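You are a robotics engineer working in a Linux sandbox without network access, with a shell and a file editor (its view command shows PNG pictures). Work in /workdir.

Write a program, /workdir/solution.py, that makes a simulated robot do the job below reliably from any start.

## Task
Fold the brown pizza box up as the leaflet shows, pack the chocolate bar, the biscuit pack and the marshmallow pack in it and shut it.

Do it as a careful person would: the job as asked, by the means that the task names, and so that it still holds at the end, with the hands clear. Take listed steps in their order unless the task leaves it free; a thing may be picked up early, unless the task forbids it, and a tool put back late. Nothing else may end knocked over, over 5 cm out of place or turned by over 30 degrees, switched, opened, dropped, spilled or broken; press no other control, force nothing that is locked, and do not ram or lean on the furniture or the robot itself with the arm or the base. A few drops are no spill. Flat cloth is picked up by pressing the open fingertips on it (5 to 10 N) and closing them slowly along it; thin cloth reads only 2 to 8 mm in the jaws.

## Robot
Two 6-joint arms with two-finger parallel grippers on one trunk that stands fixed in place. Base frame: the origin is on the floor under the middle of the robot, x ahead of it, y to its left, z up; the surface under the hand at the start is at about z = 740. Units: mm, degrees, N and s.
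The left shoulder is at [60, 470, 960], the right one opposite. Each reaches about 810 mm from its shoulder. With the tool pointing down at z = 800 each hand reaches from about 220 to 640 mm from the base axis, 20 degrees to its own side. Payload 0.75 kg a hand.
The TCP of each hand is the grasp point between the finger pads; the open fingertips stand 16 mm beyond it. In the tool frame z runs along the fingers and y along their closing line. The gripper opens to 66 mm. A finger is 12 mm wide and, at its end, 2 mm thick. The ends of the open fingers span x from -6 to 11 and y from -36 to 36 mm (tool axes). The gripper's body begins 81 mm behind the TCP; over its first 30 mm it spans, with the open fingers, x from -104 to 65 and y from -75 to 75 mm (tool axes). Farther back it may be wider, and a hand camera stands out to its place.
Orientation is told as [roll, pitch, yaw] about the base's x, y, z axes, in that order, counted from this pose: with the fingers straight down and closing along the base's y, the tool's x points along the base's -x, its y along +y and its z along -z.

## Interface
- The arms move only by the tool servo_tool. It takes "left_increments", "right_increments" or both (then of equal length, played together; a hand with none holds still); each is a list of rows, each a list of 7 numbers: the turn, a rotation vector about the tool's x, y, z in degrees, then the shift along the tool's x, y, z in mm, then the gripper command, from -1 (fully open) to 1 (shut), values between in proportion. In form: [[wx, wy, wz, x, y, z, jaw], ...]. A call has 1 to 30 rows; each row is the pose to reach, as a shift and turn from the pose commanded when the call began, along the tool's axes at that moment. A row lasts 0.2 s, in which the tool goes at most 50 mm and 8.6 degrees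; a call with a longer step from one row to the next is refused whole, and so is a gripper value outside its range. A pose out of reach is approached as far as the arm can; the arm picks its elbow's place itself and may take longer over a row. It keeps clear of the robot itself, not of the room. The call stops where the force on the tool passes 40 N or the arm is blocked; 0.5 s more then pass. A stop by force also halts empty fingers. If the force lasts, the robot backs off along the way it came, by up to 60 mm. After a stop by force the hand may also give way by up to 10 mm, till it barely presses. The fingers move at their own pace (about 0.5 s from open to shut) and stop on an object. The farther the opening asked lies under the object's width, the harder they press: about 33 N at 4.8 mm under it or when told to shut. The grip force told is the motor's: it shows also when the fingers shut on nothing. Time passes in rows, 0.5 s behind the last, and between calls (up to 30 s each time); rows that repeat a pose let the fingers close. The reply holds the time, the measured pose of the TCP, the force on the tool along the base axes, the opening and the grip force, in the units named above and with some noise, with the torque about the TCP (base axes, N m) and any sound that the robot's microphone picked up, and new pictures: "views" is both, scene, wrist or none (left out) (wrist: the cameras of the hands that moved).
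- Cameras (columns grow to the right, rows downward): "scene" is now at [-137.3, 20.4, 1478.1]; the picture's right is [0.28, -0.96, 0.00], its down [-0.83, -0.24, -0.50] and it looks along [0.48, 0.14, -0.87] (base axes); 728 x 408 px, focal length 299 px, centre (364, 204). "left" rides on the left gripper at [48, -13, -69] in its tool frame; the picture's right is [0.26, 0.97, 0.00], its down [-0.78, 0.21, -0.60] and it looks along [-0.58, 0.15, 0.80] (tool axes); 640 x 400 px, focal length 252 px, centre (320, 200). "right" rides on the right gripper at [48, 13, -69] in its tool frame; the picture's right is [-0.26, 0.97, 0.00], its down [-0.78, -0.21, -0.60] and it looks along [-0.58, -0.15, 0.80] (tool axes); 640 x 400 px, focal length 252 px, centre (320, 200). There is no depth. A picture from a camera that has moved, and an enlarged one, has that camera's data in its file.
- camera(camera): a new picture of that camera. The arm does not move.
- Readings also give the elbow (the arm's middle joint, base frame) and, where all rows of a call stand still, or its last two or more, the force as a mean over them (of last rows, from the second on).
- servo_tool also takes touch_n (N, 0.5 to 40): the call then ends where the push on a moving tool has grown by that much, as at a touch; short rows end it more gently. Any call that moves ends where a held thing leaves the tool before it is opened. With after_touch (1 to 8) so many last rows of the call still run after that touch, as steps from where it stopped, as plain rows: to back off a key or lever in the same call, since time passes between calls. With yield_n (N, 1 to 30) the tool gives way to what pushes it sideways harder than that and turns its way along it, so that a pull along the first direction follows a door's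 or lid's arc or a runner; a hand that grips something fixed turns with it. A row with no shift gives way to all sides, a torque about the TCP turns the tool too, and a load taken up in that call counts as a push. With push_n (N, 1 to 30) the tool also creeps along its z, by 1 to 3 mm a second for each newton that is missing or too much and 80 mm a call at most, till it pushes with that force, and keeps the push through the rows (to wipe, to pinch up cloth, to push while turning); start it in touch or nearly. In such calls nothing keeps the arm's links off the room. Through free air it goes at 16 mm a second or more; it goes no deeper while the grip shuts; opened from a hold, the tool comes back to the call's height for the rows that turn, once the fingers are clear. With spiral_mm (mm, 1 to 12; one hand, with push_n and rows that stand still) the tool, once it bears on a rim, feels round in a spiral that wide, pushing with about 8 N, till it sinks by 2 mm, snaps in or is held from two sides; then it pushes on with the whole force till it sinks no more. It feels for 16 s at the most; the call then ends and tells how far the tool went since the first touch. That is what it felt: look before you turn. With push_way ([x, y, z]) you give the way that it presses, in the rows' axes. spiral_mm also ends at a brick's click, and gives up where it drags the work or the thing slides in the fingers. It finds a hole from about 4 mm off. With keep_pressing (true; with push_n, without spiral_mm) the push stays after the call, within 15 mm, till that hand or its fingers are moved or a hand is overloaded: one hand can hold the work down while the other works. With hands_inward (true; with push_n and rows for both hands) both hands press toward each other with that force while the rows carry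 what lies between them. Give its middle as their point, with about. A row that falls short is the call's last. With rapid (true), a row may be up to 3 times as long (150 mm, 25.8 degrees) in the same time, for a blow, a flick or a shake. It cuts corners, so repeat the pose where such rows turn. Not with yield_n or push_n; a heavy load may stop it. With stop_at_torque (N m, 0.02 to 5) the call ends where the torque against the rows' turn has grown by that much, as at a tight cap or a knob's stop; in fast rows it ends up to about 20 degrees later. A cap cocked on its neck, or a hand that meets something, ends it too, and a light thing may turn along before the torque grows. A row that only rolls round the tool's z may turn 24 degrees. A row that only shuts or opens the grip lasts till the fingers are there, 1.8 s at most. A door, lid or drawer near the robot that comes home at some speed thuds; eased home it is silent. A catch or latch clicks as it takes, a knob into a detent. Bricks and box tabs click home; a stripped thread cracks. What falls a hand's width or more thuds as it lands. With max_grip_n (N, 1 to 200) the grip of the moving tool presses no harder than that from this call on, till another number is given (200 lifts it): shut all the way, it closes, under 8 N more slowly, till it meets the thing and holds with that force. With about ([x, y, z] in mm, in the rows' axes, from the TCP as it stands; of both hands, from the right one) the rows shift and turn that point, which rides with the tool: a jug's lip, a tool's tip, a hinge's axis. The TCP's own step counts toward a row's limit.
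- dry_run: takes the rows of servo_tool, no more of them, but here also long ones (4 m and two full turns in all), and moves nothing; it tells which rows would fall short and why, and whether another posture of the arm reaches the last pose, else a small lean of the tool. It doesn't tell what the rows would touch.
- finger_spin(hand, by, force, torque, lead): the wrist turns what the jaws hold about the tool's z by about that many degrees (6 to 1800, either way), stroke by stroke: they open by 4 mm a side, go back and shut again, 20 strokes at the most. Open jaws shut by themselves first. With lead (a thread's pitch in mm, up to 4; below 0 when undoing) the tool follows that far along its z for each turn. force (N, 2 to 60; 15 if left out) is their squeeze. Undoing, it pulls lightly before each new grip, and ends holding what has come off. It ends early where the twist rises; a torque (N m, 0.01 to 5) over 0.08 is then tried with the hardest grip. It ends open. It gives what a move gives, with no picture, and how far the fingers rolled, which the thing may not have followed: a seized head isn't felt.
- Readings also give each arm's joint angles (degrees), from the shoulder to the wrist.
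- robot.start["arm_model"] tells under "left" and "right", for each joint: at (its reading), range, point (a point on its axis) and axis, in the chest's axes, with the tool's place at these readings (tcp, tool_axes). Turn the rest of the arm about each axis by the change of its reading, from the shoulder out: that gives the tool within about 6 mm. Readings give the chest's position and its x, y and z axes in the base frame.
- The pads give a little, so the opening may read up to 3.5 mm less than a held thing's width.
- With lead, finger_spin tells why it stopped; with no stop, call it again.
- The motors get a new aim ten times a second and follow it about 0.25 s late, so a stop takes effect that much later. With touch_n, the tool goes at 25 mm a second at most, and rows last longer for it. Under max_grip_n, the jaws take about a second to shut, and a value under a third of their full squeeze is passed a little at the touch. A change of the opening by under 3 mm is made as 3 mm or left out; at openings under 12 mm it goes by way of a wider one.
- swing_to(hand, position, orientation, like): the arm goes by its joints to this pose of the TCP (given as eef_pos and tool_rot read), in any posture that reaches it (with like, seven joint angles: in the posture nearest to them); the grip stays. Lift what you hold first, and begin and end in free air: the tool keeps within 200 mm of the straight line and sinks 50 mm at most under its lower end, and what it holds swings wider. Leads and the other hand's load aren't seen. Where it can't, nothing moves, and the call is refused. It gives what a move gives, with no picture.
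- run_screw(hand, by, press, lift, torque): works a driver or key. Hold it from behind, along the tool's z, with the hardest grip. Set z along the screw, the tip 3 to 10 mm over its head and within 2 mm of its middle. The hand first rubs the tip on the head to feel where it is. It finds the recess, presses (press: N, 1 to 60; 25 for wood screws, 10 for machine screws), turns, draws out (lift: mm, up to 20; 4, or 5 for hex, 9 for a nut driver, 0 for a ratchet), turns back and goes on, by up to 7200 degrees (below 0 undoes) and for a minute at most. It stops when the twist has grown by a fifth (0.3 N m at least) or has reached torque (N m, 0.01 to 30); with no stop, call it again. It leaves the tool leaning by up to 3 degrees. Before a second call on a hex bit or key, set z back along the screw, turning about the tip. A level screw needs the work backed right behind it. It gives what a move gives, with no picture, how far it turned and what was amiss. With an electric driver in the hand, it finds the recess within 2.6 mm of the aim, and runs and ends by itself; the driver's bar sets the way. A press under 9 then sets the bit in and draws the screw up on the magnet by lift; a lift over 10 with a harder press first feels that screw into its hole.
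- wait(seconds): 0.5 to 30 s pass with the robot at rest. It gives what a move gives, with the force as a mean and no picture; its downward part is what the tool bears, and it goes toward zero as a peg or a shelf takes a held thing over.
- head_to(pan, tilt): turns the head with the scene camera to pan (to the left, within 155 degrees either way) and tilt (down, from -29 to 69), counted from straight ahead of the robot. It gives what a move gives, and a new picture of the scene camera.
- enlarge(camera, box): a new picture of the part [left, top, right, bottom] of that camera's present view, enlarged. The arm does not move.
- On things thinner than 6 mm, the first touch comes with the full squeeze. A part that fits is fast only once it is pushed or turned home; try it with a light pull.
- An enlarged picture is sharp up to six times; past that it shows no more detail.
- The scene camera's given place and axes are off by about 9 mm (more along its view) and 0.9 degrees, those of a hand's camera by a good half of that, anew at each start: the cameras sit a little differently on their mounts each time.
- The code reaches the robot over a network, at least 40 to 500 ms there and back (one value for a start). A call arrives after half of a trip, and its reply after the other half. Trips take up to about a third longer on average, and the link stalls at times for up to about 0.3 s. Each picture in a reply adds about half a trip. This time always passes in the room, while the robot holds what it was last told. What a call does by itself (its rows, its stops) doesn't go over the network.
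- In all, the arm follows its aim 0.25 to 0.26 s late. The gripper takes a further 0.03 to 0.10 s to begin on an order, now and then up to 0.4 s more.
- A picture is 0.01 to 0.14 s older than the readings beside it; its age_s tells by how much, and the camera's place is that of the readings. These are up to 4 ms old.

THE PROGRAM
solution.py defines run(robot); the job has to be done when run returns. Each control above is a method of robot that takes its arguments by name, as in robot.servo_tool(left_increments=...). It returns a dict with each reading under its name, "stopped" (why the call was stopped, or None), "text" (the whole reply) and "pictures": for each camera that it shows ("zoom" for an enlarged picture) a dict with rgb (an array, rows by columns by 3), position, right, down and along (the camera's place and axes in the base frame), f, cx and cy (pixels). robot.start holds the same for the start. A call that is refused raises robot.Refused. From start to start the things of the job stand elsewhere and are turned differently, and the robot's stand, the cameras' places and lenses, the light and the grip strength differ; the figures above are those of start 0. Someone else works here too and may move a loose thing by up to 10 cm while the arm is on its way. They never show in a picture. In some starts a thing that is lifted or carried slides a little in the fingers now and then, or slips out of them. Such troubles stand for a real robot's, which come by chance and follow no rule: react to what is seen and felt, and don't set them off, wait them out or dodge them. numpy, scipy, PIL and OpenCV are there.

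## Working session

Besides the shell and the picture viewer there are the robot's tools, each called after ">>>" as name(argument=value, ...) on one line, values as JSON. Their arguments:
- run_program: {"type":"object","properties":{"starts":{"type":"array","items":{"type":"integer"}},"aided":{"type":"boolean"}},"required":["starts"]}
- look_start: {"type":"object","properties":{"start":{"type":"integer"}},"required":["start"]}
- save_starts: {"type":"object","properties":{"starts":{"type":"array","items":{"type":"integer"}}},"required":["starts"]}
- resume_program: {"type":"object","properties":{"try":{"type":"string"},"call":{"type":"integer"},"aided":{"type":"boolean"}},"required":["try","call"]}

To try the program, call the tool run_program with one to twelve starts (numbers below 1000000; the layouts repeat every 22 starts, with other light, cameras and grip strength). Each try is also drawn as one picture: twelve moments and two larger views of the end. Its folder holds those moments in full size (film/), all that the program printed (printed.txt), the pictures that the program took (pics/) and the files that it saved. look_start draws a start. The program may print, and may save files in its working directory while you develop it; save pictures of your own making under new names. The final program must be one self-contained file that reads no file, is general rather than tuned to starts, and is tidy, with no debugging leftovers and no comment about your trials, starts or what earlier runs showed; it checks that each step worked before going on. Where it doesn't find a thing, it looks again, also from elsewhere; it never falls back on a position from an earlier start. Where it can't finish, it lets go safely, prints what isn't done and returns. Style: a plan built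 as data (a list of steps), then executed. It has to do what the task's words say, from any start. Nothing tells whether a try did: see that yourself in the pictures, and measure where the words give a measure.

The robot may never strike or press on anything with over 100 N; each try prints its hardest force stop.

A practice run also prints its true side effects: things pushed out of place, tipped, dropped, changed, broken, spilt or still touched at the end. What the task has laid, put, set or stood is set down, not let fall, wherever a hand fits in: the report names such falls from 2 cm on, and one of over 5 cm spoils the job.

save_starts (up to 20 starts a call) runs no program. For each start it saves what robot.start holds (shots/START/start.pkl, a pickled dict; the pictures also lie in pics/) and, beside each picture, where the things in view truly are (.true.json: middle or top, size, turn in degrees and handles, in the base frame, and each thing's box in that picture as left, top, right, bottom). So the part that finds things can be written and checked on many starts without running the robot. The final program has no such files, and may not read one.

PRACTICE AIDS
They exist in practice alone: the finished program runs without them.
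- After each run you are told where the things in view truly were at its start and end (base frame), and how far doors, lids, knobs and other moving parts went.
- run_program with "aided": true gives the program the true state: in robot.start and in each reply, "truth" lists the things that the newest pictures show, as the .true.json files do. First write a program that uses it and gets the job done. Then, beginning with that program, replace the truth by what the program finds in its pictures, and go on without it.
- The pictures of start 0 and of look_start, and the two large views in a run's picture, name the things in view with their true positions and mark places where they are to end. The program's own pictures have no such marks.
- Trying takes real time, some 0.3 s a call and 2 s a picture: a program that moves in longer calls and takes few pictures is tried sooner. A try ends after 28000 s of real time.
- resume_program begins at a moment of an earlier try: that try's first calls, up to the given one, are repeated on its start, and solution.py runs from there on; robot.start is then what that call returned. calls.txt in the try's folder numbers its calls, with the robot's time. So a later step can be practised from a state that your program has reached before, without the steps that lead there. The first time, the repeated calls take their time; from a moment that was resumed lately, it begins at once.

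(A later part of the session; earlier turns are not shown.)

View /workdir/tmp/a.png

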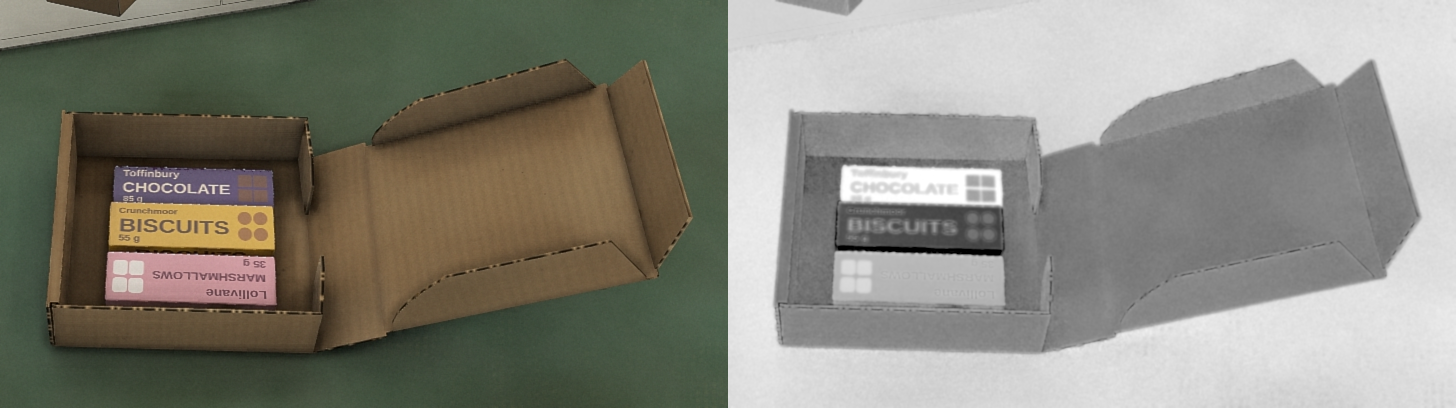

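```bash
cd /workdir && wc -l src/*.py && cat src/a_head.py src/b_arm.py src/c_card.py
```

```text
   48 src/a_head.py
   64 src/b_arm.py
  103 src/c_card.py
  307 src/d_eye.py
  129 src/e_move.py
  726 src/f_job.py
 1377 total
"""Folds a pizza box from its flat blank, packs three packs in it and shuts it.

Lengths are in mm, angles in degrees, forces in N. The box frame has its origin on the table under the
middle of the box's floor, Y toward the lid, X toward the box's right side and Z up.
"""
import re

import cv2
import numpy as np
from scipy.spatial.transform import Rotation

TABLE = 740.
HANDS = ('left', 'right')
X, Y, Z = np.eye(3)


class Failed(Exception):
    """A step could not be done."""


class Stopped(Failed):
    """A move ended early."""


def unit(v):
    return np.asarray(v, float) / np.linalg.norm(v)


def turn(vector):
    """The rotation matrix of a rotation vector."""
    return cv2.Rodrigues(np.radians(np.asarray(vector, float)))[0]


def turn_of(R):
    return np.degrees(Rotation.from_matrix(R).as_rotvec())


def frame(z, y):
    """Tool axes with the fingers along z, closing as nearly along y as that allows."""
    z = unit(z)
    y = unit(y - z * (y @ z))
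    return np.c_[np.cross(y, z), y, z]


def wrap(angle):
    return (angle + 180) % 360 - 180


# ---------------------------------------------------------------------------------------------- arms

SHOULDER = {'left': np.array([60., 470, 960]), 'right': np.array([60., -470, 960])}
PLATE = 170., 880.                                      # front edge and top of the plate that bears the arms
UPPER_ARM, FOREARM, HAND = 305.9, 300., 199.8
DOWN = np.diag([-1., 1, -1])
FLANGE = np.array([[0., 0, 1], [0, 1, 0], [-1, 0, 0]])
STIFFNESS = np.array([3.2, 7., 4.6, 1.1, 1.9, .6])      # N m per degree
PLAY = np.array([.13, .71, .37, .12, .16, .15])         # how far friction keeps each joint behind its aim
TIP_X, TIP_Z = 3.7, 16.5                                # middle of a fingertip's edge in the tool frame


def joints_of(hand, p, R):
    """Joint angles of the elbow-up posture."""
    W = p - HAND * R[:, 2] - SHOULDER[hand]
    D = min(np.linalg.norm(W), UPPER_ARM + FOREARM - 1)
    rise = np.arctan2(W[2], np.hypot(*W[:2])) + np.arccos((UPPER_ARM ** 2 + D * D - FOREARM ** 2) / (2 * UPPER_ARM * D))
    bend = np.arccos((D * D - UPPER_ARM ** 2 - FOREARM ** 2) / (2 * UPPER_ARM * FOREARM))
    q = np.degrees([np.arctan2(W[1], W[0]), -rise, bend])
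    Q = (turn(Z * q[0]) @ turn(Y * (q[1] + q[2]))).T @ R @ FLANGE.T
    wrist = [np.arctan2(Q[1, 0], -Q[2, 0]), np.arccos(np.clip(Q[0, 0], -1, 1)), np.arctan2(Q[0, 1], Q[0, 2])]
    return np.r_[q, np.degrees(wrist)]


def chain(hand, q):
    """The tool's place and axes, and a point and the axis of each joint."""
    p, R, points, axes = SHOULDER[hand], np.eye(3), [], []
    for angle, axis, length in zip(q, (Z, Y, Y, X, Y, X), (0, UPPER_ARM, FOREARM, 0, 0, HAND)):
        R = R @ turn(axis * angle)
        points.append(p)
        axes.append(R @ axis)
        p = p + length * R[:, 0]
    return p, R @ FLANGE, np.array(points), np.array(axes)


def block(low, high):
    return np.array([[x, y, z] for x in (low[0], high[0]) for y in (low[1], high[1]) for z in (low[2], high[2])], float)


def gripper_blocks(lens):
    return [block((-32, -75, -115), (28, 75, -81)), block((-32, -30, -230), (32, 30, -115)),
            block((-108, -24, -150), (-30, 24, -98)), block((30, lens - 12, -100), (66, lens + 12, -62))]


BLOCKS = {'left': gripper_blocks(-13), 'right': gripper_blocks(13)}
GRIPPER = {hand: np.vstack(BLOCKS[hand]) for hand in HANDS}
SKIN = {hand: np.vstack([(part[:, None] + part).reshape(-1, 3) / 2 for part in BLOCKS[hand]]) for hand in HANDS}


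def arm_hulls(hand, q, width):
    """The arm as convex pieces, each given by its corners (base frame)."""
    p, R, points, _ = chain(hand, q)
    parts = [np.vstack([block((-2, s * width / 2, 17), (9.5, s * (width / 2 + 1), 17)),
                        block((-26, s * width / 2, -81), (35, s * (width / 2 + 28), -45))]) for s in (-1, 1)]
    link = block((-38,) * 3, (38,) * 3)
    return ([part @ R.T + p for part in parts + BLOCKS[hand]]
            + [np.vstack([link + points[k], link + points[k + 1]]) for k in (1, 2)])


def read_pose(reply, hand):
    return (np.array(reply[hand + '_eef_pos'], float),
            Rotation.from_euler('xyz', reply[hand + '_tool_rot'], degrees=True).as_matrix() @ DOWN)


# ------------------------------------------------------------------------------------------ the blank

def mirror(points, sx=1, sy=1):
    return [(x * sx, y * sy) for x, y in points]


def across(*points):
    return list(points) + mirror(points[::-1], -1)


CARD = 3.
EAR = [(94.5, 93.2), (141.1, 93.2), (141.1, 132), (131.3, 152.4), (94.5, 152.4)]
WING = [(87.3, 151.5), (103.5, 161), (118.5, 177), (127, 192), (130.5, 207), (130.5, 306.5), (87.3, 323)]
TAB = [(34, -201), (67.5, -201), (66.5, -206), (35, -206)]
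# Each panel: the panel it hangs on, a point of its crease, the way it lies from there, its flat outlines.
# The floor's angle is how far the tray is rocked up about the back wall's crease.
PANELS = {
    'floor': (None, (0, 96.7), (0, -1), [across((93, -96.6), (93, 96.7))]),
    'front': ('floor', (0, -96.6), (0, -1), [across((93.5, -96.6), (93.5, -147.7))]),
    'rim': ('front', (0, -147.7), (0, -1), [across((89.5, -147.7), (89.5, -154.2))]),
    'inner': ('rim', (0, -154.2), (0, -1), [across((89.4, -154.2), (86.8, -202.3)), TAB, mirror(TAB, -1)]),
    'back': ('floor', (0, 96.7), (0, 1), [across((92.5, 96.7), (92.5, 147.5))]),
    'lid': ('back', (0, 147.5), (0, 1), [across((87.3, 147.5), (87.3, 331))]),
    'flap': ('lid', (0, 331), (0, 1), [across((83.2, 331), (71, 372.7))])}
for _sign, _side in ((1, 'right'), (-1, 'left')):
    PANELS[_side + ' side'] = ('floor', (91.5 * _sign, 0), (_sign, 0),
                               [mirror([(91.5, -93.2), (143, -93.2), (143, 93.2), (91.5, 93.2)], _sign)])
    PANELS[_side + ' front ear'] = (_side + ' side', (0, -93.2), (0, -1), [mirror(EAR, _sign, -1)])
    PANELS[_side + ' back ear'] = (_side + ' side', (0, 93.2), (0, 1), [mirror(EAR, _sign)])
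    PANELS[_side + ' wing'] = ('lid', (87.3 * _sign, 0), (_sign, 0), [mirror(WING, _sign)])
NAMES = list(PANELS)
# A stretch of the cut edge that faces up when a panel stands: its ends on the flat blank.
CUT_EDGES = {}
for _sign, _side in ((1, 'right'), (-1, 'left')):
    for _part, _ends in (('side', [(143, -85), (143, 85)]), ('front ear', [(141.1, -103), (141.1, -131)]),
                         ('back ear', [(141.1, 103), (141.1, 131)]), ('wing', [(130.5, 210), (130.5, 303)])):
        CUT_EDGES[f'{_side} {_part}'] = mirror(_ends, _sign)
SWING = {name: (-60, 110) for name in NAMES if 'ear' in name} | {'lid': (-25, 95), 'back': (0, 95), 'front': (0, 95), 'rim': (0, 95)}
OUTLINES = [(i, np.array(points, float)) for i, name in enumerate(NAMES) for points in PANELS[name][3]]


def panel_frames(angles):
    """For each panel, the rotation and shift from the flat blank to the box frame (angles: one a panel)."""
    R, t = {None: np.eye(3)}, {None: np.zeros(3)}
    for (name, (parent, crease, way, _)), angle in zip(PANELS.items(), angles):
        crease, fold = np.array([*crease, CARD / 2]), turn(np.array([way[1], -way[0], 0]) * angle)
        R[name], t[name] = R[parent] @ fold, R[parent] @ (crease - fold @ crease) + t[parent]
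    return np.array([R[name] for name in NAMES]), np.array([t[name] for name in NAMES])


def card_hulls(frames):
    return [np.vstack([np.c_[points, np.full(len(points), z)] for z in (0, CARD)]) @ frames[0][i].T + frames[1][i]
            for i, points in OUTLINES]


def edge_samples(step=5.):
    """Points on the edges of both faces of each panel: their panels, flat places and edge directions."""
    rows = []
    for i, points in OUTLINES:
        for a, b in zip(points, np.roll(points, -1, 0)):
            count = max(1, int(np.linalg.norm(b - a) / step))
            rows += [[i, *(a + (k + .5) / count * (b - a)), z, *unit(b - a), 0] for k in range(count) for z in (0, CARD)]
    rows = np.array(rows)
    return rows[:, 0].astype(int), rows[:, 1:4], rows[:, 4:]


EDGE_PANEL, EDGE_POINT, EDGE_WAY = edge_samples()


def place(frames, panels, points):
    return np.einsum('nij,nj->ni', frames[0][panels], points) + frames[1][panels]


def on_panel(name, point, angles):
    """Where a point of the flat blank lies when the creases named stand at these angles."""
    return place(panel_frames([angles.get(k, 0.) for k in NAMES]), [NAMES.index(name)], np.array([point], float))[0]


# Each pack: its length, width and height, and the range of its hue (blue over red, counted from the card's).
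PACKS = {'chocolate bar': ((125, 40, 17), (.36, 9)), 'biscuit pack': ((125, 42, 22), (-9, .12)),
         'marshmallow pack': ((125, 44, 22), (.12, .36))}


def pack_hull(name, pose, height=0.):
    length, width, tall = PACKS[name][0]
    return block((-length / 2, -width / 2, 0), (length / 2, width / 2, tall)) @ turn(Z * pose[2]).T + [*pose[:2], TABLE + height]


def finger_samples():
    """Points on the outline of the open fingertips (tool frame), edge directions and points inside."""
    rows = []
    for s in (-1, 1):
        near, far = np.array([8.8, 33.3 * s, 17.]), np.array([-1.5, 33.3 * s, 17.])
        for start, way, spots in ((near, far - near, np.linspace(.2, .8, 6)),
                                  (far, np.array([-.14, 0, -1]), np.linspace(2, 10, 5)),
                                  (near, np.array([.2, .46 * s, -1]), np.linspace(2, 14, 7))):
            rows += [[start + u * way, unit(way), (near + far) / 2 - 10 * Z] for u in spots]
    return np.array(rows).transpose(1, 0, 2)


FINGER_POINT, FINGER_WAY, FINGER_INSIDE = finger_samples()
```

```bash
cd /workdir && cat src/d_eye.py
```

```text
# --------------------------------------------------------------------------------------------- seeing

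class View:
    """A picture with its camera's data (a hand camera's in the tool frame) and the readings of the arms."""

    def __init__(self, camera, picture, reply):
        self.camera, self.rgb = camera, np.asarray(picture['rgb'])
        self.size = np.array(self.rgb.shape[1::-1])
        self.f, self.centre = picture['f'], np.array([picture['cx'], picture['cy']]) - .5
        self.p = np.array(picture['position'], float)
        self.C = Rotation.from_matrix(np.c_[picture['right'], picture['down'], picture['along']]).as_matrix()
        self.q = {hand: joints_of(hand, *read_pose(reply, hand)) for hand in HANDS}
        self.widths = {hand: reply[hand + '_grip_width'] for hand in HANDS}
        self.open = camera in HANDS and self.widths[camera] > 65.3
        if camera in HANDS:
            p, R = read_pose(reply, camera)
            self.p, self.C = R.T @ (self.p - p), R.T @ self.C
        self.smooth = cv2.GaussianBlur(self.rgb.astype(np.float32), (0, 0), .8) + 6
        red, self.green, blue = cv2.split(self.smooth)
        self.redness, self.blueness = np.log(red / self.green), np.log(blue / self.green)
        self.brown = 2 * red - self.green - blue
        self.tone = np.clip(np.minimum(self.redness, -.04 - self.blueness) / .08, -1, 1)    # 1 on card, -1 off it
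        self.hidden = np.zeros(2 * self.size[::-1], np.uint8)

    def project(self, pose, points):
        d = (points - pose[0]) @ pose[1]
        return self.centre + self.f * d[..., :2] / np.maximum(d[..., 2:], 1)

    def normals(self, pose, points, ways):
        uv = self.project(pose, points)
        n = (self.project(pose, points + .2 * ways) - uv)[:, ::-1] * [1, -1]
        return uv, n / (np.linalg.norm(n, axis=1)[:, None] + 1e-9)

    @staticmethod
    def sample(image, uv):
        uv = np.float32(uv)
        return cv2.remap(image, uv[..., 0], uv[..., 1], cv2.INTER_LINEAR)

    def profiles(self, image, uv, n, steps):
        line = uv[:, None] + n[:, None] * steps[:, None]
        return np.mean([self.sample(image, line + o * n[:, None, ::-1] * [1, -1]) for o in (-1.5, 0, 1.5)], 0)

    def silhouette(self, pose, hulls):
        """Convex pieces as this camera should see them, drawn at twice the picture's size."""
        mask = np.zeros(2 * self.size[::-1], np.uint8)
        for Q in hulls:
            depth = (Q - pose[0]) @ pose[1][:, 2] - 20
            a, b = np.nonzero((depth[:, None] > 0) & (depth <= 0))
            Q = np.vstack([Q[depth > 0], Q[a] + (Q[b] - Q[a]) * (depth[a] / (depth[a] - depth[b]))[:, None]])
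            if len(Q) > 2:
                cv2.fillConvexPoly(mask, cv2.convexHull(np.int32(self.project(pose, Q) * 8 + 2)), 1, shift=2)
        return mask

    def card_edges(self, pose, frames, reach):
        """Matches the outline of the blank with steps from card to table: samples, normals, places found."""
        mask, points = self.silhouette(pose, card_hulls(frames)), place(frames, EDGE_PANEL, EDGE_POINT)
        uv, n = self.normals(pose, points, place(frames, EDGE_PANEL, EDGE_POINT + EDGE_WAY) - points)

        def covered(d, mask=mask):
            at = np.clip(np.round((uv + n * d) * 2 + .5), 0, 2 * self.size - 1).astype(int)
            return mask[at[:, 1], at[:, 0]] > 0
        n *= np.where(covered(3), -1, 1)[:, None]
        seen = np.nonzero(((points - pose[0]) @ pose[1][:, 2] > 30) & (uv > 6).all(1) & (uv < self.size - 7).all(1)
                          & covered(-2) & ~(covered(1) | covered(3) | covered(5) | covered(0, self.hidden)))[0]
        uv, n, self.expected = uv[seen], n[seen], len(seen)
        if not len(seen):
            return seen, n, uv
        steps = np.arange(-reach - 4, reach + 4.1, .5)
        tone = self.profiles(self.tone, uv, n, steps)
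        total, k, rows = np.cumsum(tone, 1), np.arange(8, len(steps) - 8), np.arange(len(seen))
        score = np.minimum(total[:, k - 1] - total[:, k - 8], total[:, k] - total[:, k + 7]) / 7
        score *= (tone[:, k] > 0) & (tone[:, k + 1] <= 0)
        best = np.argmax((score > .2) * (1.5 - abs(steps[k]) / reach + .3 * score), 1)
        uv = uv + n * steps[k[best], None]
        fall = -np.diff(self.profiles(self.brown, uv, n, np.arange(-4, 3.1, .5)))
        fall = np.maximum(fall - .4 * fall.max(1)[:, None], 0) + 1e-6
        uv += n * (fall @ np.arange(-3.75, 3, .5) / fall.sum(1))[:, None]
        found = (score[rows, best] > .2) & (self.sample(self.hidden, 2 * uv[None])[0] == 0)
        return seen[found], n[found], uv[found]

    def finger_normals(self, mount):
        uv, n = self.normals(mount, FINGER_POINT, FINGER_WAY)
        return uv, n * np.sign(((uv - self.project(mount, FINGER_INSIDE)) * n).sum(1))[:, None]

    def finger_edges(self, mount, reach=4):
        uv, n = self.finger_normals(mount)
        steps = np.arange(-reach - 1, reach + 1.1, .25)
        light = self.profiles(self.green, uv, n, steps)
        rise = light[:, 8:] - light[:, :-8]
        weight = np.maximum(rise - .6 * rise.max(1)[:, None], 0)
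        shift = (weight * steps[4:-4]).sum(1) / (weight.sum(1) + 1e-9)
        found = np.nonzero(rise.max(1) > 25)[0]
        return found, n[found], (uv + n * shift[:, None])[found]

    def find_fingers(self):
        """The shift of the camera on its mount at which the open fingertips are where the picture has them."""
        n = self.finger_normals((self.p, self.C))[1]
        grid = np.stack(np.meshgrid(*[np.arange(-r, r + .1) for r in (12, 11, 18)]), -1).reshape(-1, 1, 3)
        uv = self.project((self.p, self.C), FINGER_POINT - grid)
        light = np.log(self.green)
        contrast = np.clip(self.sample(light, uv + 2.5 * n) - self.sample(light, uv - 2.5 * n), -.6, .6)
        return grid[contrast.mean(1).argmax(), 0]


class Eye:
    """One running estimate, with its covariance, of all that the pictures tell.

    It holds the scene camera's error, each arm's joint offsets and camera mount, the pose of the box
    and the angle of each crease.
    """
    ERROR = {'scene': np.arange(0, 6), 'left': np.arange(6, 18), 'right': np.arange(18, 30)}
    BOX, ANGLES = np.arange(30, 33), np.arange(33, 33 + len(NAMES))

    def __init__(self):
        arm = [1.2, .7, .7, 2, 2, 2, 4, 4, 7, .4, .4, .4]
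        spread = np.array([6, 6, 12, .7, .7, .7] + 2 * arm + [.01] * (3 + len(NAMES)))
        self.x, self.P = np.zeros(len(spread)), np.diag(spread ** 2)
        self.mounted, self.limp, self.card = set(), set(), {}

    def offsets(self, hand):
        return self.x[self.ERROR[hand][:6]]

    def box(self, x=None):
        cx, cy, yaw = (self.x if x is None else x)[self.BOX]
        return np.array([cx, cy, TABLE]), turn(Z * yaw)

    def box_hulls(self):
        origin, B = self.box()
        return [hull @ B.T + origin for hull in card_hulls(panel_frames(self.x[self.ANGLES]))]

    def index(self, name):
        return self.ANGLES[NAMES.index(name)]

    def angle(self, name):
        return self.x[self.index(name)]

    def doubt(self, name):
        return self.P[self.index(name), self.index(name)] ** .5

    def expect(self, name, angle, spread):
        self.forget([self.index(name)], [angle], [spread])

    def forget(self, indices, values, spreads):
        self.x[indices], self.P[indices], self.P[:, indices] = values, 0, 0
        self.P[indices, indices] = np.square(spreads)

    def loosen(self, shift, yaw):
        """Allows for the box, and the panels that hang in the air, having moved."""
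        self.P[self.BOX, self.BOX] += np.square([shift, shift, yaw])
        for name in self.limp:
            self.P[self.index(name), self.index(name)] += 25

    def mount(self, view, x):
        e = x[self.ERROR[view.camera]]
        return view.p + e[6:9], turn(e[9:]) @ view.C

    def camera(self, view, x=None):
        """Where the camera of a view truly is, in the base frame."""
        x = self.x if x is None else x
        e = x[self.ERROR[view.camera]]
        if view.camera == 'scene':
            return view.p + view.C @ e[:3], view.C @ turn(e[3:])
        (p, R), (pm, C) = chain(view.camera, view.q[view.camera] + e[:6])[:2], self.mount(view, x)
        return p + R @ pm, R @ C

    def scene(self, view, x):
        """The camera in the box frame and the panels' frames; x ends with this picture's own small error."""
        (p, C), (origin, B) = self.camera(view, x), self.box(x)
        return (B.T @ (p + x[-6:-3] - origin), B.T @ turn(x[-3:]) @ C), panel_frames(x[self.ANGLES])

    def hide_arms(self, view):
        hulls = [hull for hand in HANDS for k, hull in enumerate(arm_hulls(hand, view.q[hand] + self.offsets(hand), view.widths[hand]))
                 if hand != view.camera or k < 2]
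        view.hidden = cv2.dilate(view.silhouette(self.camera(view), hulls), np.ones((17, 17)))

    def update(self, view, reaches=(14, 8, 4, 3), slack=1.):
        """Fits the estimate to a picture; gives the panel of each edge sample that matches."""
        if view.open and view.camera not in self.mounted:
            self.forget(self.ERROR[view.camera][6:9], view.find_fingers(), [2, 2, 3])
            self.mounted.add(view.camera)
        self.hide_arms(view)
        own = slack * np.array([.3] * 3 + [.1] * 3) * (1 if view.camera in HANDS else .1)
        prior = np.r_[self.x, np.zeros(6)]
        known = np.diag(np.r_[self.x * 0, own ** -2])
        known[:-6, :-6] = np.linalg.inv(self.P)
        x, free = prior.copy(), np.r_[self.ERROR[view.camera], self.BOX, self.ANGLES, -6:0]
        for reach in reaches:
            seen, normal, goal = view.card_edges(*self.scene(view, x), reach)
            tips = view.finger_edges(self.mount(view, x)) if view.open else None

            def misses(x):
                pose, frames = self.scene(view, x)
                miss = ((view.project(pose, place(frames, EDGE_PANEL[seen], EDGE_POINT[seen])) - goal) * normal).sum(1)
                if tips:
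                    uv = view.project(self.mount(view, x), FINGER_POINT[tips[0]])
                    miss = np.r_[miss, ((uv - tips[2]) * tips[1]).sum(1)]
                return miss
            start, first = x, misses(x)
            J = np.zeros((len(first), len(x)))
            for i in free:
                J[:, i] = (misses(x + .01 * np.eye(len(x))[i]) - first) / .01
            for scale in np.geomspace(reach / 2, max(reach / 6, .7), 5):
                miss = first + J @ (x - start)
                weight = (1 + (miss / scale) ** 2) ** -2 / (6.3 * scale)
                A = known + J.T @ (J * weight[:, None])
                x = x - np.linalg.solve(A, J.T @ (weight * miss) + known @ (x - prior))
        self.x, self.P = x[:-6], np.linalg.inv(A)[:-6, :-6]
        self.share = (abs(miss[:len(seen)]) < 1.5).sum() / max(1, view.expected)
        card = (view.silhouette(self.camera(view), self.box_hulls()) > view.hidden)[::2, ::2] & (view.tone > .5)
        if card.sum() > 2000:
            self.card[view.camera] = np.median(view.redness[card]), np.median(view.blueness[card])
        self.last = view, x, goal, miss[:len(seen)]  # DEV
        return EDGE_PANEL[seen][abs(miss[:len(seen)]) < 1.5]

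    def flutes(self, view, name, angles):
        """The angle, among these, at which the panel's cut edge shows its flutes best; None if it shows at none."""
        ends = np.c_[CUT_EDGES[name], [CARD / 2] * 2]
        points = np.linspace(*ends, int(np.linalg.norm(ends[1] - ends[0])))
        light, x, ripple = np.log(view.smooth.sum(2)), np.r_[self.x, np.zeros(6)], []
        for x[self.index(name)] in angles:
            pose, frames = self.scene(view, x)
            uv = view.project(pose, place(frames, [NAMES.index(name)] * len(points), points))[None]
            line, seen = view.sample(light, uv)[0], view.sample(view.hidden, 2 * uv)[0] == 0
            swing = np.minimum(abs(line - cv2.blur(line, (1, 9))[:, 0]), .2)
            ripple.append((swing * seen).sum() / max(seen.sum(), 20))
        ripple = np.array(ripple)
        weight = np.maximum(ripple - .6 * ripple.max(), 0) * (abs(angles - angles[ripple.argmax()]) < 8)
        self.ripple = ripple  # DEV
        if ripple.max() > max(.055, 4 * np.median(ripple)):
            return weight @ angles / weight.sum()

    def overlap(self, view, x):
        """How much of the box's outline, as it should be seen, is filled with card."""
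        pose, frames = self.scene(view, np.r_[x, np.zeros(6)])
        return (view.tone * (view.silhouette(pose, card_hulls(frames)) > view.hidden)[::2, ::2]).sum()

    def search(self, view, names, shift):
        """Tries the box in many places and these creases at many angles, for a start from which a fit succeeds."""
        self.hide_arms(view)
        steps = [([self.index(name)], np.arange(*SWING.get(name, (-5, 125)), 5.)[:, None], 0) for name in names]
        if {'back', 'lid'} <= set(names):
            steps.insert(0, ([self.index('back'), self.index('lid')], np.mgrid[0:91:10, -10:91:10].reshape(2, -1).T, 0))
        steps += [([i], np.linspace(-span, span, 13)[:, None], 1) for i, span in zip(self.BOX, (shift, shift, shift / 4))]
        for _ in range(3):
            for i, values, relative in steps:
                tries = np.tile(self.x, (len(values) + 1, 1))
                tries[1:, i] = values + relative * self.x[i]
                self.x = max(tries, key=lambda x: self.overlap(view, x) - view.f / 2400 * abs(x[i] - self.x[i]).sum())

    def table_map(self, view, image, height=0., cell=4.):
        """A picture laid on the table: rows along the base's x from 100, columns along y from -600."""
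        x, y = np.meshgrid(np.arange(100, 900, cell), np.arange(-600, 600, cell), indexing='ij')
        return view.sample(image, view.project(self.camera(view), np.dstack([x, y, x * 0 + TABLE + height])))

    def find_box(self, view, turns):
        """Seeks the box all over the table, folded as it is thought to be and turned by these angles; gives the fit, up to 1."""
        self.hide_arms(view)
        card = (view.redness > 0) & (view.redness < .33) & (view.blueness < -.1) & (view.blueness > -.55)
        seen = self.table_map(view, np.float32((card * 1. - (view.redness < -.1)) * (view.hidden[::2, ::2] == 0)), CARD)
        lens, hulls = self.camera(view)[0] - self.box()[0] - CARD * Z, card_hulls(panel_frames(self.x[self.ANGLES]))
        best = (-np.inf,)
        for yaw in self.x[self.BOX[2]] + turns:
            shape = np.zeros((201, 201), np.uint8)
            for hull in hulls:
                rays = hull @ turn(Z * yaw).T - CARD * Z - lens
                shadow = lens[:2] - rays[:, :2] * lens[2] / rays[:, 2:]
                cv2.fillConvexPoly(shape, cv2.convexHull(np.int32(np.round(shadow[:, ::-1] / 4 + 100))), 1)
            kernel = np.float32(2. * shape - cv2.dilate(shape, np.ones((9, 9))))
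            score = cv2.filter2D(seen, -1, kernel, borderType=cv2.BORDER_CONSTANT) / abs(kernel).sum()
            row, column = np.unravel_index(score.argmax(), score.shape)
            best = max(best, (score.max(), 100 + 4 * row, -600 + 4 * column, yaw))
        self.forget(self.BOX, best[1:], [20, 20, 4])
        return best[0]

    def pack_colour(self, view, name):
        """For each pixel: 1 if it has the colour of that pack, -1 if that of the table, else 0."""
        self.hide_arms(view)
        red, blue = view.redness - self.card[view.camera][0], view.blueness - self.card[view.camera][1]
        low, high = PACKS[name][1]
        box = cv2.dilate(view.silhouette(self.camera(view), self.box_hulls()), np.ones((7, 7)))
        colour = np.where((red < -.14) & (red + blue < 0), -1, (low < blue - red) & (blue - red < high) & (red > -.12))
        return np.float32(colour * (view.hidden + box == 0)[::2, ::2])

    def seek_pack(self, view, name):
        """The place on the table that is most like that pack: x, y, yaw."""
        seen, best = self.table_map(view, self.pack_colour(view, name), 12), (-np.inf,)
        grid = np.dstack(np.mgrid[-24:25, -24:25]) * 4.
        for yaw in range(0, 180, 6):
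            beyond = (abs(grid @ turn(Z * yaw)[:2, :2]) - np.array(PACKS[name][0][:2]) / 2).max(2)
            inside, around = beyond < 0, (beyond > 10) & (beyond < 26)
            score = cv2.filter2D(seen, -1, np.float32(2 * inside / inside.sum() - around / around.sum()), borderType=cv2.BORDER_CONSTANT)
            row, column = np.unravel_index(score.argmax(), score.shape)
            best = max(best, (score.max(), 100 + 4 * row, -600 + 4 * column, yaw))
        return np.array(best[1:], float)

    def fit_pack(self, view, name, pose):
        """Shifts a pack's outline till it covers most of its colour; gives the pose and how well it fits, up to 1."""
        colour, camera = self.pack_colour(view, name), self.camera(view)

        def cover(pose):
            mask = view.silhouette(camera, [pack_hull(name, pose)])[::2, ::2] > 0
            return colour[mask].sum(), mask.sum()
        for step in (12, 8, 5, 3, 3, 2, 1, 1, .5):
            for way in (turn(Z * pose[2]) * [1, 1, .7]).T:
                pose = max((pose + k * step * way for k in (0, -1, 1)), key=lambda pose: cover(pose)[0])
        return pose, cover(pose)[0] / max(cover(pose)[1], 300)
```

```bash
cd /workdir && cat src/e_move.py
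```

```text
# --------------------------------------------------------------------------------------------- moving

OPEN = 66.


class Goal:
    """Where a hand is to be: its true pose, its opening and the force it is to exert (base frame).

    What is left out stays as it was. A goal marked free is reached by the joints instead of on a line.
    """

    def __init__(self, p=None, R=None, width=None, push=None, free=False):
        self.p, self.R, self.width, self.push, self.free = p, R, width, push, free

    def after(self, last):
        return Goal(*[getattr(last, k) if getattr(self, k) is None else getattr(self, k)
                      for k in ('p', 'R', 'width', 'push')], self.free)


class Arms:
    """Moves the hands to true poses, allowing for joint offsets, joint friction and softness."""

    def __init__(self, robot, eye):
        self.robot, self.eye, self.reply = robot, eye, robot.start
        self.goal, self.sent, self.q, self.way = {}, {}, {}, {}
        for hand in HANDS:
            self.take_over(hand, min(OPEN, self.width(hand)))

    def call(self, name, **arguments):
        reply = getattr(self.robot, name)(**arguments)
        DEV.called(reply)  # DEV
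        if 'left_eef_pos' in reply:
            self.reply = reply
        return reply

    def width(self, hand):
        return self.reply[hand + '_grip_width']

    def grip(self, hand):
        return self.reply[hand + '_grasp_force']

    def force(self, hand):
        return np.array(self.reply[hand + '_contact_force'], float)

    def torque(self, hand):
        return np.array(self.reply[hand + '_wrist_torque'], float)

    def pose(self, hand):
        """Where the hand truly is."""
        return chain(hand, joints_of(hand, *read_pose(self.reply, hand)) + self.eye.offsets(hand))[:2]

    def take_over(self, hand, width):
        """Starts afresh from where the hand is read to be."""
        self.sent[hand] = read_pose(self.reply, hand)
        self.q[hand], self.way[hand] = joints_of(hand, *self.sent[hand]), np.zeros(6)
        self.goal[hand] = Goal(*self.pose(hand), width, np.zeros(3))

    def trim(self, hand):
        """In free air: takes what the hand lies off its goal into the next move."""
        if DEV.fake: return  # DEV
        (p, R), (p_goal, R_goal) = read_pose(self.reply, hand), chain(hand, self.q[hand])[:2]
        self.sent[hand] = (self.sent[hand][0] + .8 * (p - p_goal), turn(.8 * turn_of(R @ R_goal.T)) @ self.sent[hand][1])

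    def rows(self, hand, goals, speed, spin):
        rows, last = [], self.goal[hand]
        for goal in goals:
            goal = goal.after(last)
            if goal.free:
                qa, qb = joints_of(hand, last.p, last.R), joints_of(hand, goal.p, goal.R)

                def between(u):
                    return chain(hand, qa + u * (qb - qa))[:2]
            else:
                def between(u):
                    return last.p + u * (goal.p - last.p), turn(u * turn_of(goal.R @ last.R.T)) @ last.R
            poses = [between(u) for u in np.linspace(0, 1, 9)]
            count = 8 * max(max(np.linalg.norm(b[0] - a[0]) / speed, np.linalg.norm(turn_of(b[1] @ a[1].T)) / spin)
                            for a, b in zip(poses, poses[1:]))
            count = max(1, int(np.ceil(max(count, np.linalg.norm(goal.push - last.push) / 7) - 1e-3)))
            rows += [Goal(*between(u), goal.width, last.push + u * (goal.push - last.push))
                     for u in np.arange(1, count + 1) / count]
            last = goal
        return rows

    def command(self, hand, goal):
        """The pose to ask for, so that the hand comes to its goal."""
        q = joints_of(hand, goal.p, goal.R) - self.eye.offsets(hand)
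        self.way[hand] = np.clip(self.way[hand] * (not goal.push.any()) + wrap(q - self.q[hand]) / .1, -1, 1)
        self.q[hand] = q
        if DEV.fake: return goal.p, goal.R  # DEV
        p, _, points, axes = chain(hand, q)
        lead = PLAY * self.way[hand] + np.cross(axes, p - points) @ goal.push / 1000 / STIFFNESS
        lead[1] -= .23 + .0031 * (np.linalg.norm((p - SHOULDER[hand])[:2]) - 450)
        lead[4] -= .12
        return chain(hand, q + lead)[:2]

    def move(self, paths, speed=28., spin=6.5, views=None, carrying=False, **options):
        """Takes each hand named through its goals; a hand that presses on something keeps pressing."""
        paths = {hand: self.rows(hand, goals, speed, spin) for hand, goals in paths.items()}
        paths.update({hand: [goal] for hand, goal in self.goal.items() if hand not in paths and goal.push.any()})
        count = max(map(len, paths.values()))
        for first in range(0, count, 30):
            arguments = dict(options, views=views) if views and first + 30 >= count else dict(options)
            for hand, rows in paths.items():
                (p0, R0), increments = self.sent[hand], []
                for k in range(first, min(count, first + 30)):
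                    self.goal[hand] = goal = rows[min(k, len(rows) - 1)]
                    self.sent[hand] = p, R = self.command(hand, goal)
                    increments.append(np.r_[turn_of(R0.T @ R), R0.T @ (p - p0), 1 - 2 * goal.width / OPEN].tolist())
                arguments[hand + '_increments'] = increments
            reply = self.call('servo_tool', **arguments)
            if reply['stopped']:
                row = re.search(r'row (\d+)', reply['stopped'])
                done = first + (int(row[1]) if row else 0)
                rest = {hand: rows[min(done, len(rows) - 1):] for hand, rows in paths.items()}
                for hand in paths:
                    self.take_over(hand, rest[hand][0].width)
                if carrying or not row or 'held thing' not in reply['stopped']:
                    raise Stopped(f'a move was stopped: {reply["stopped"]}')
                return self.move(rest, speed, spin, views, **options)
        return reply

    def attempt(self, paths, **options):
        """A move that may well be stopped; tells whether it ran to its end."""
        try:
            return bool(self.move(paths, **options))
        except Stopped:
            return False
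```

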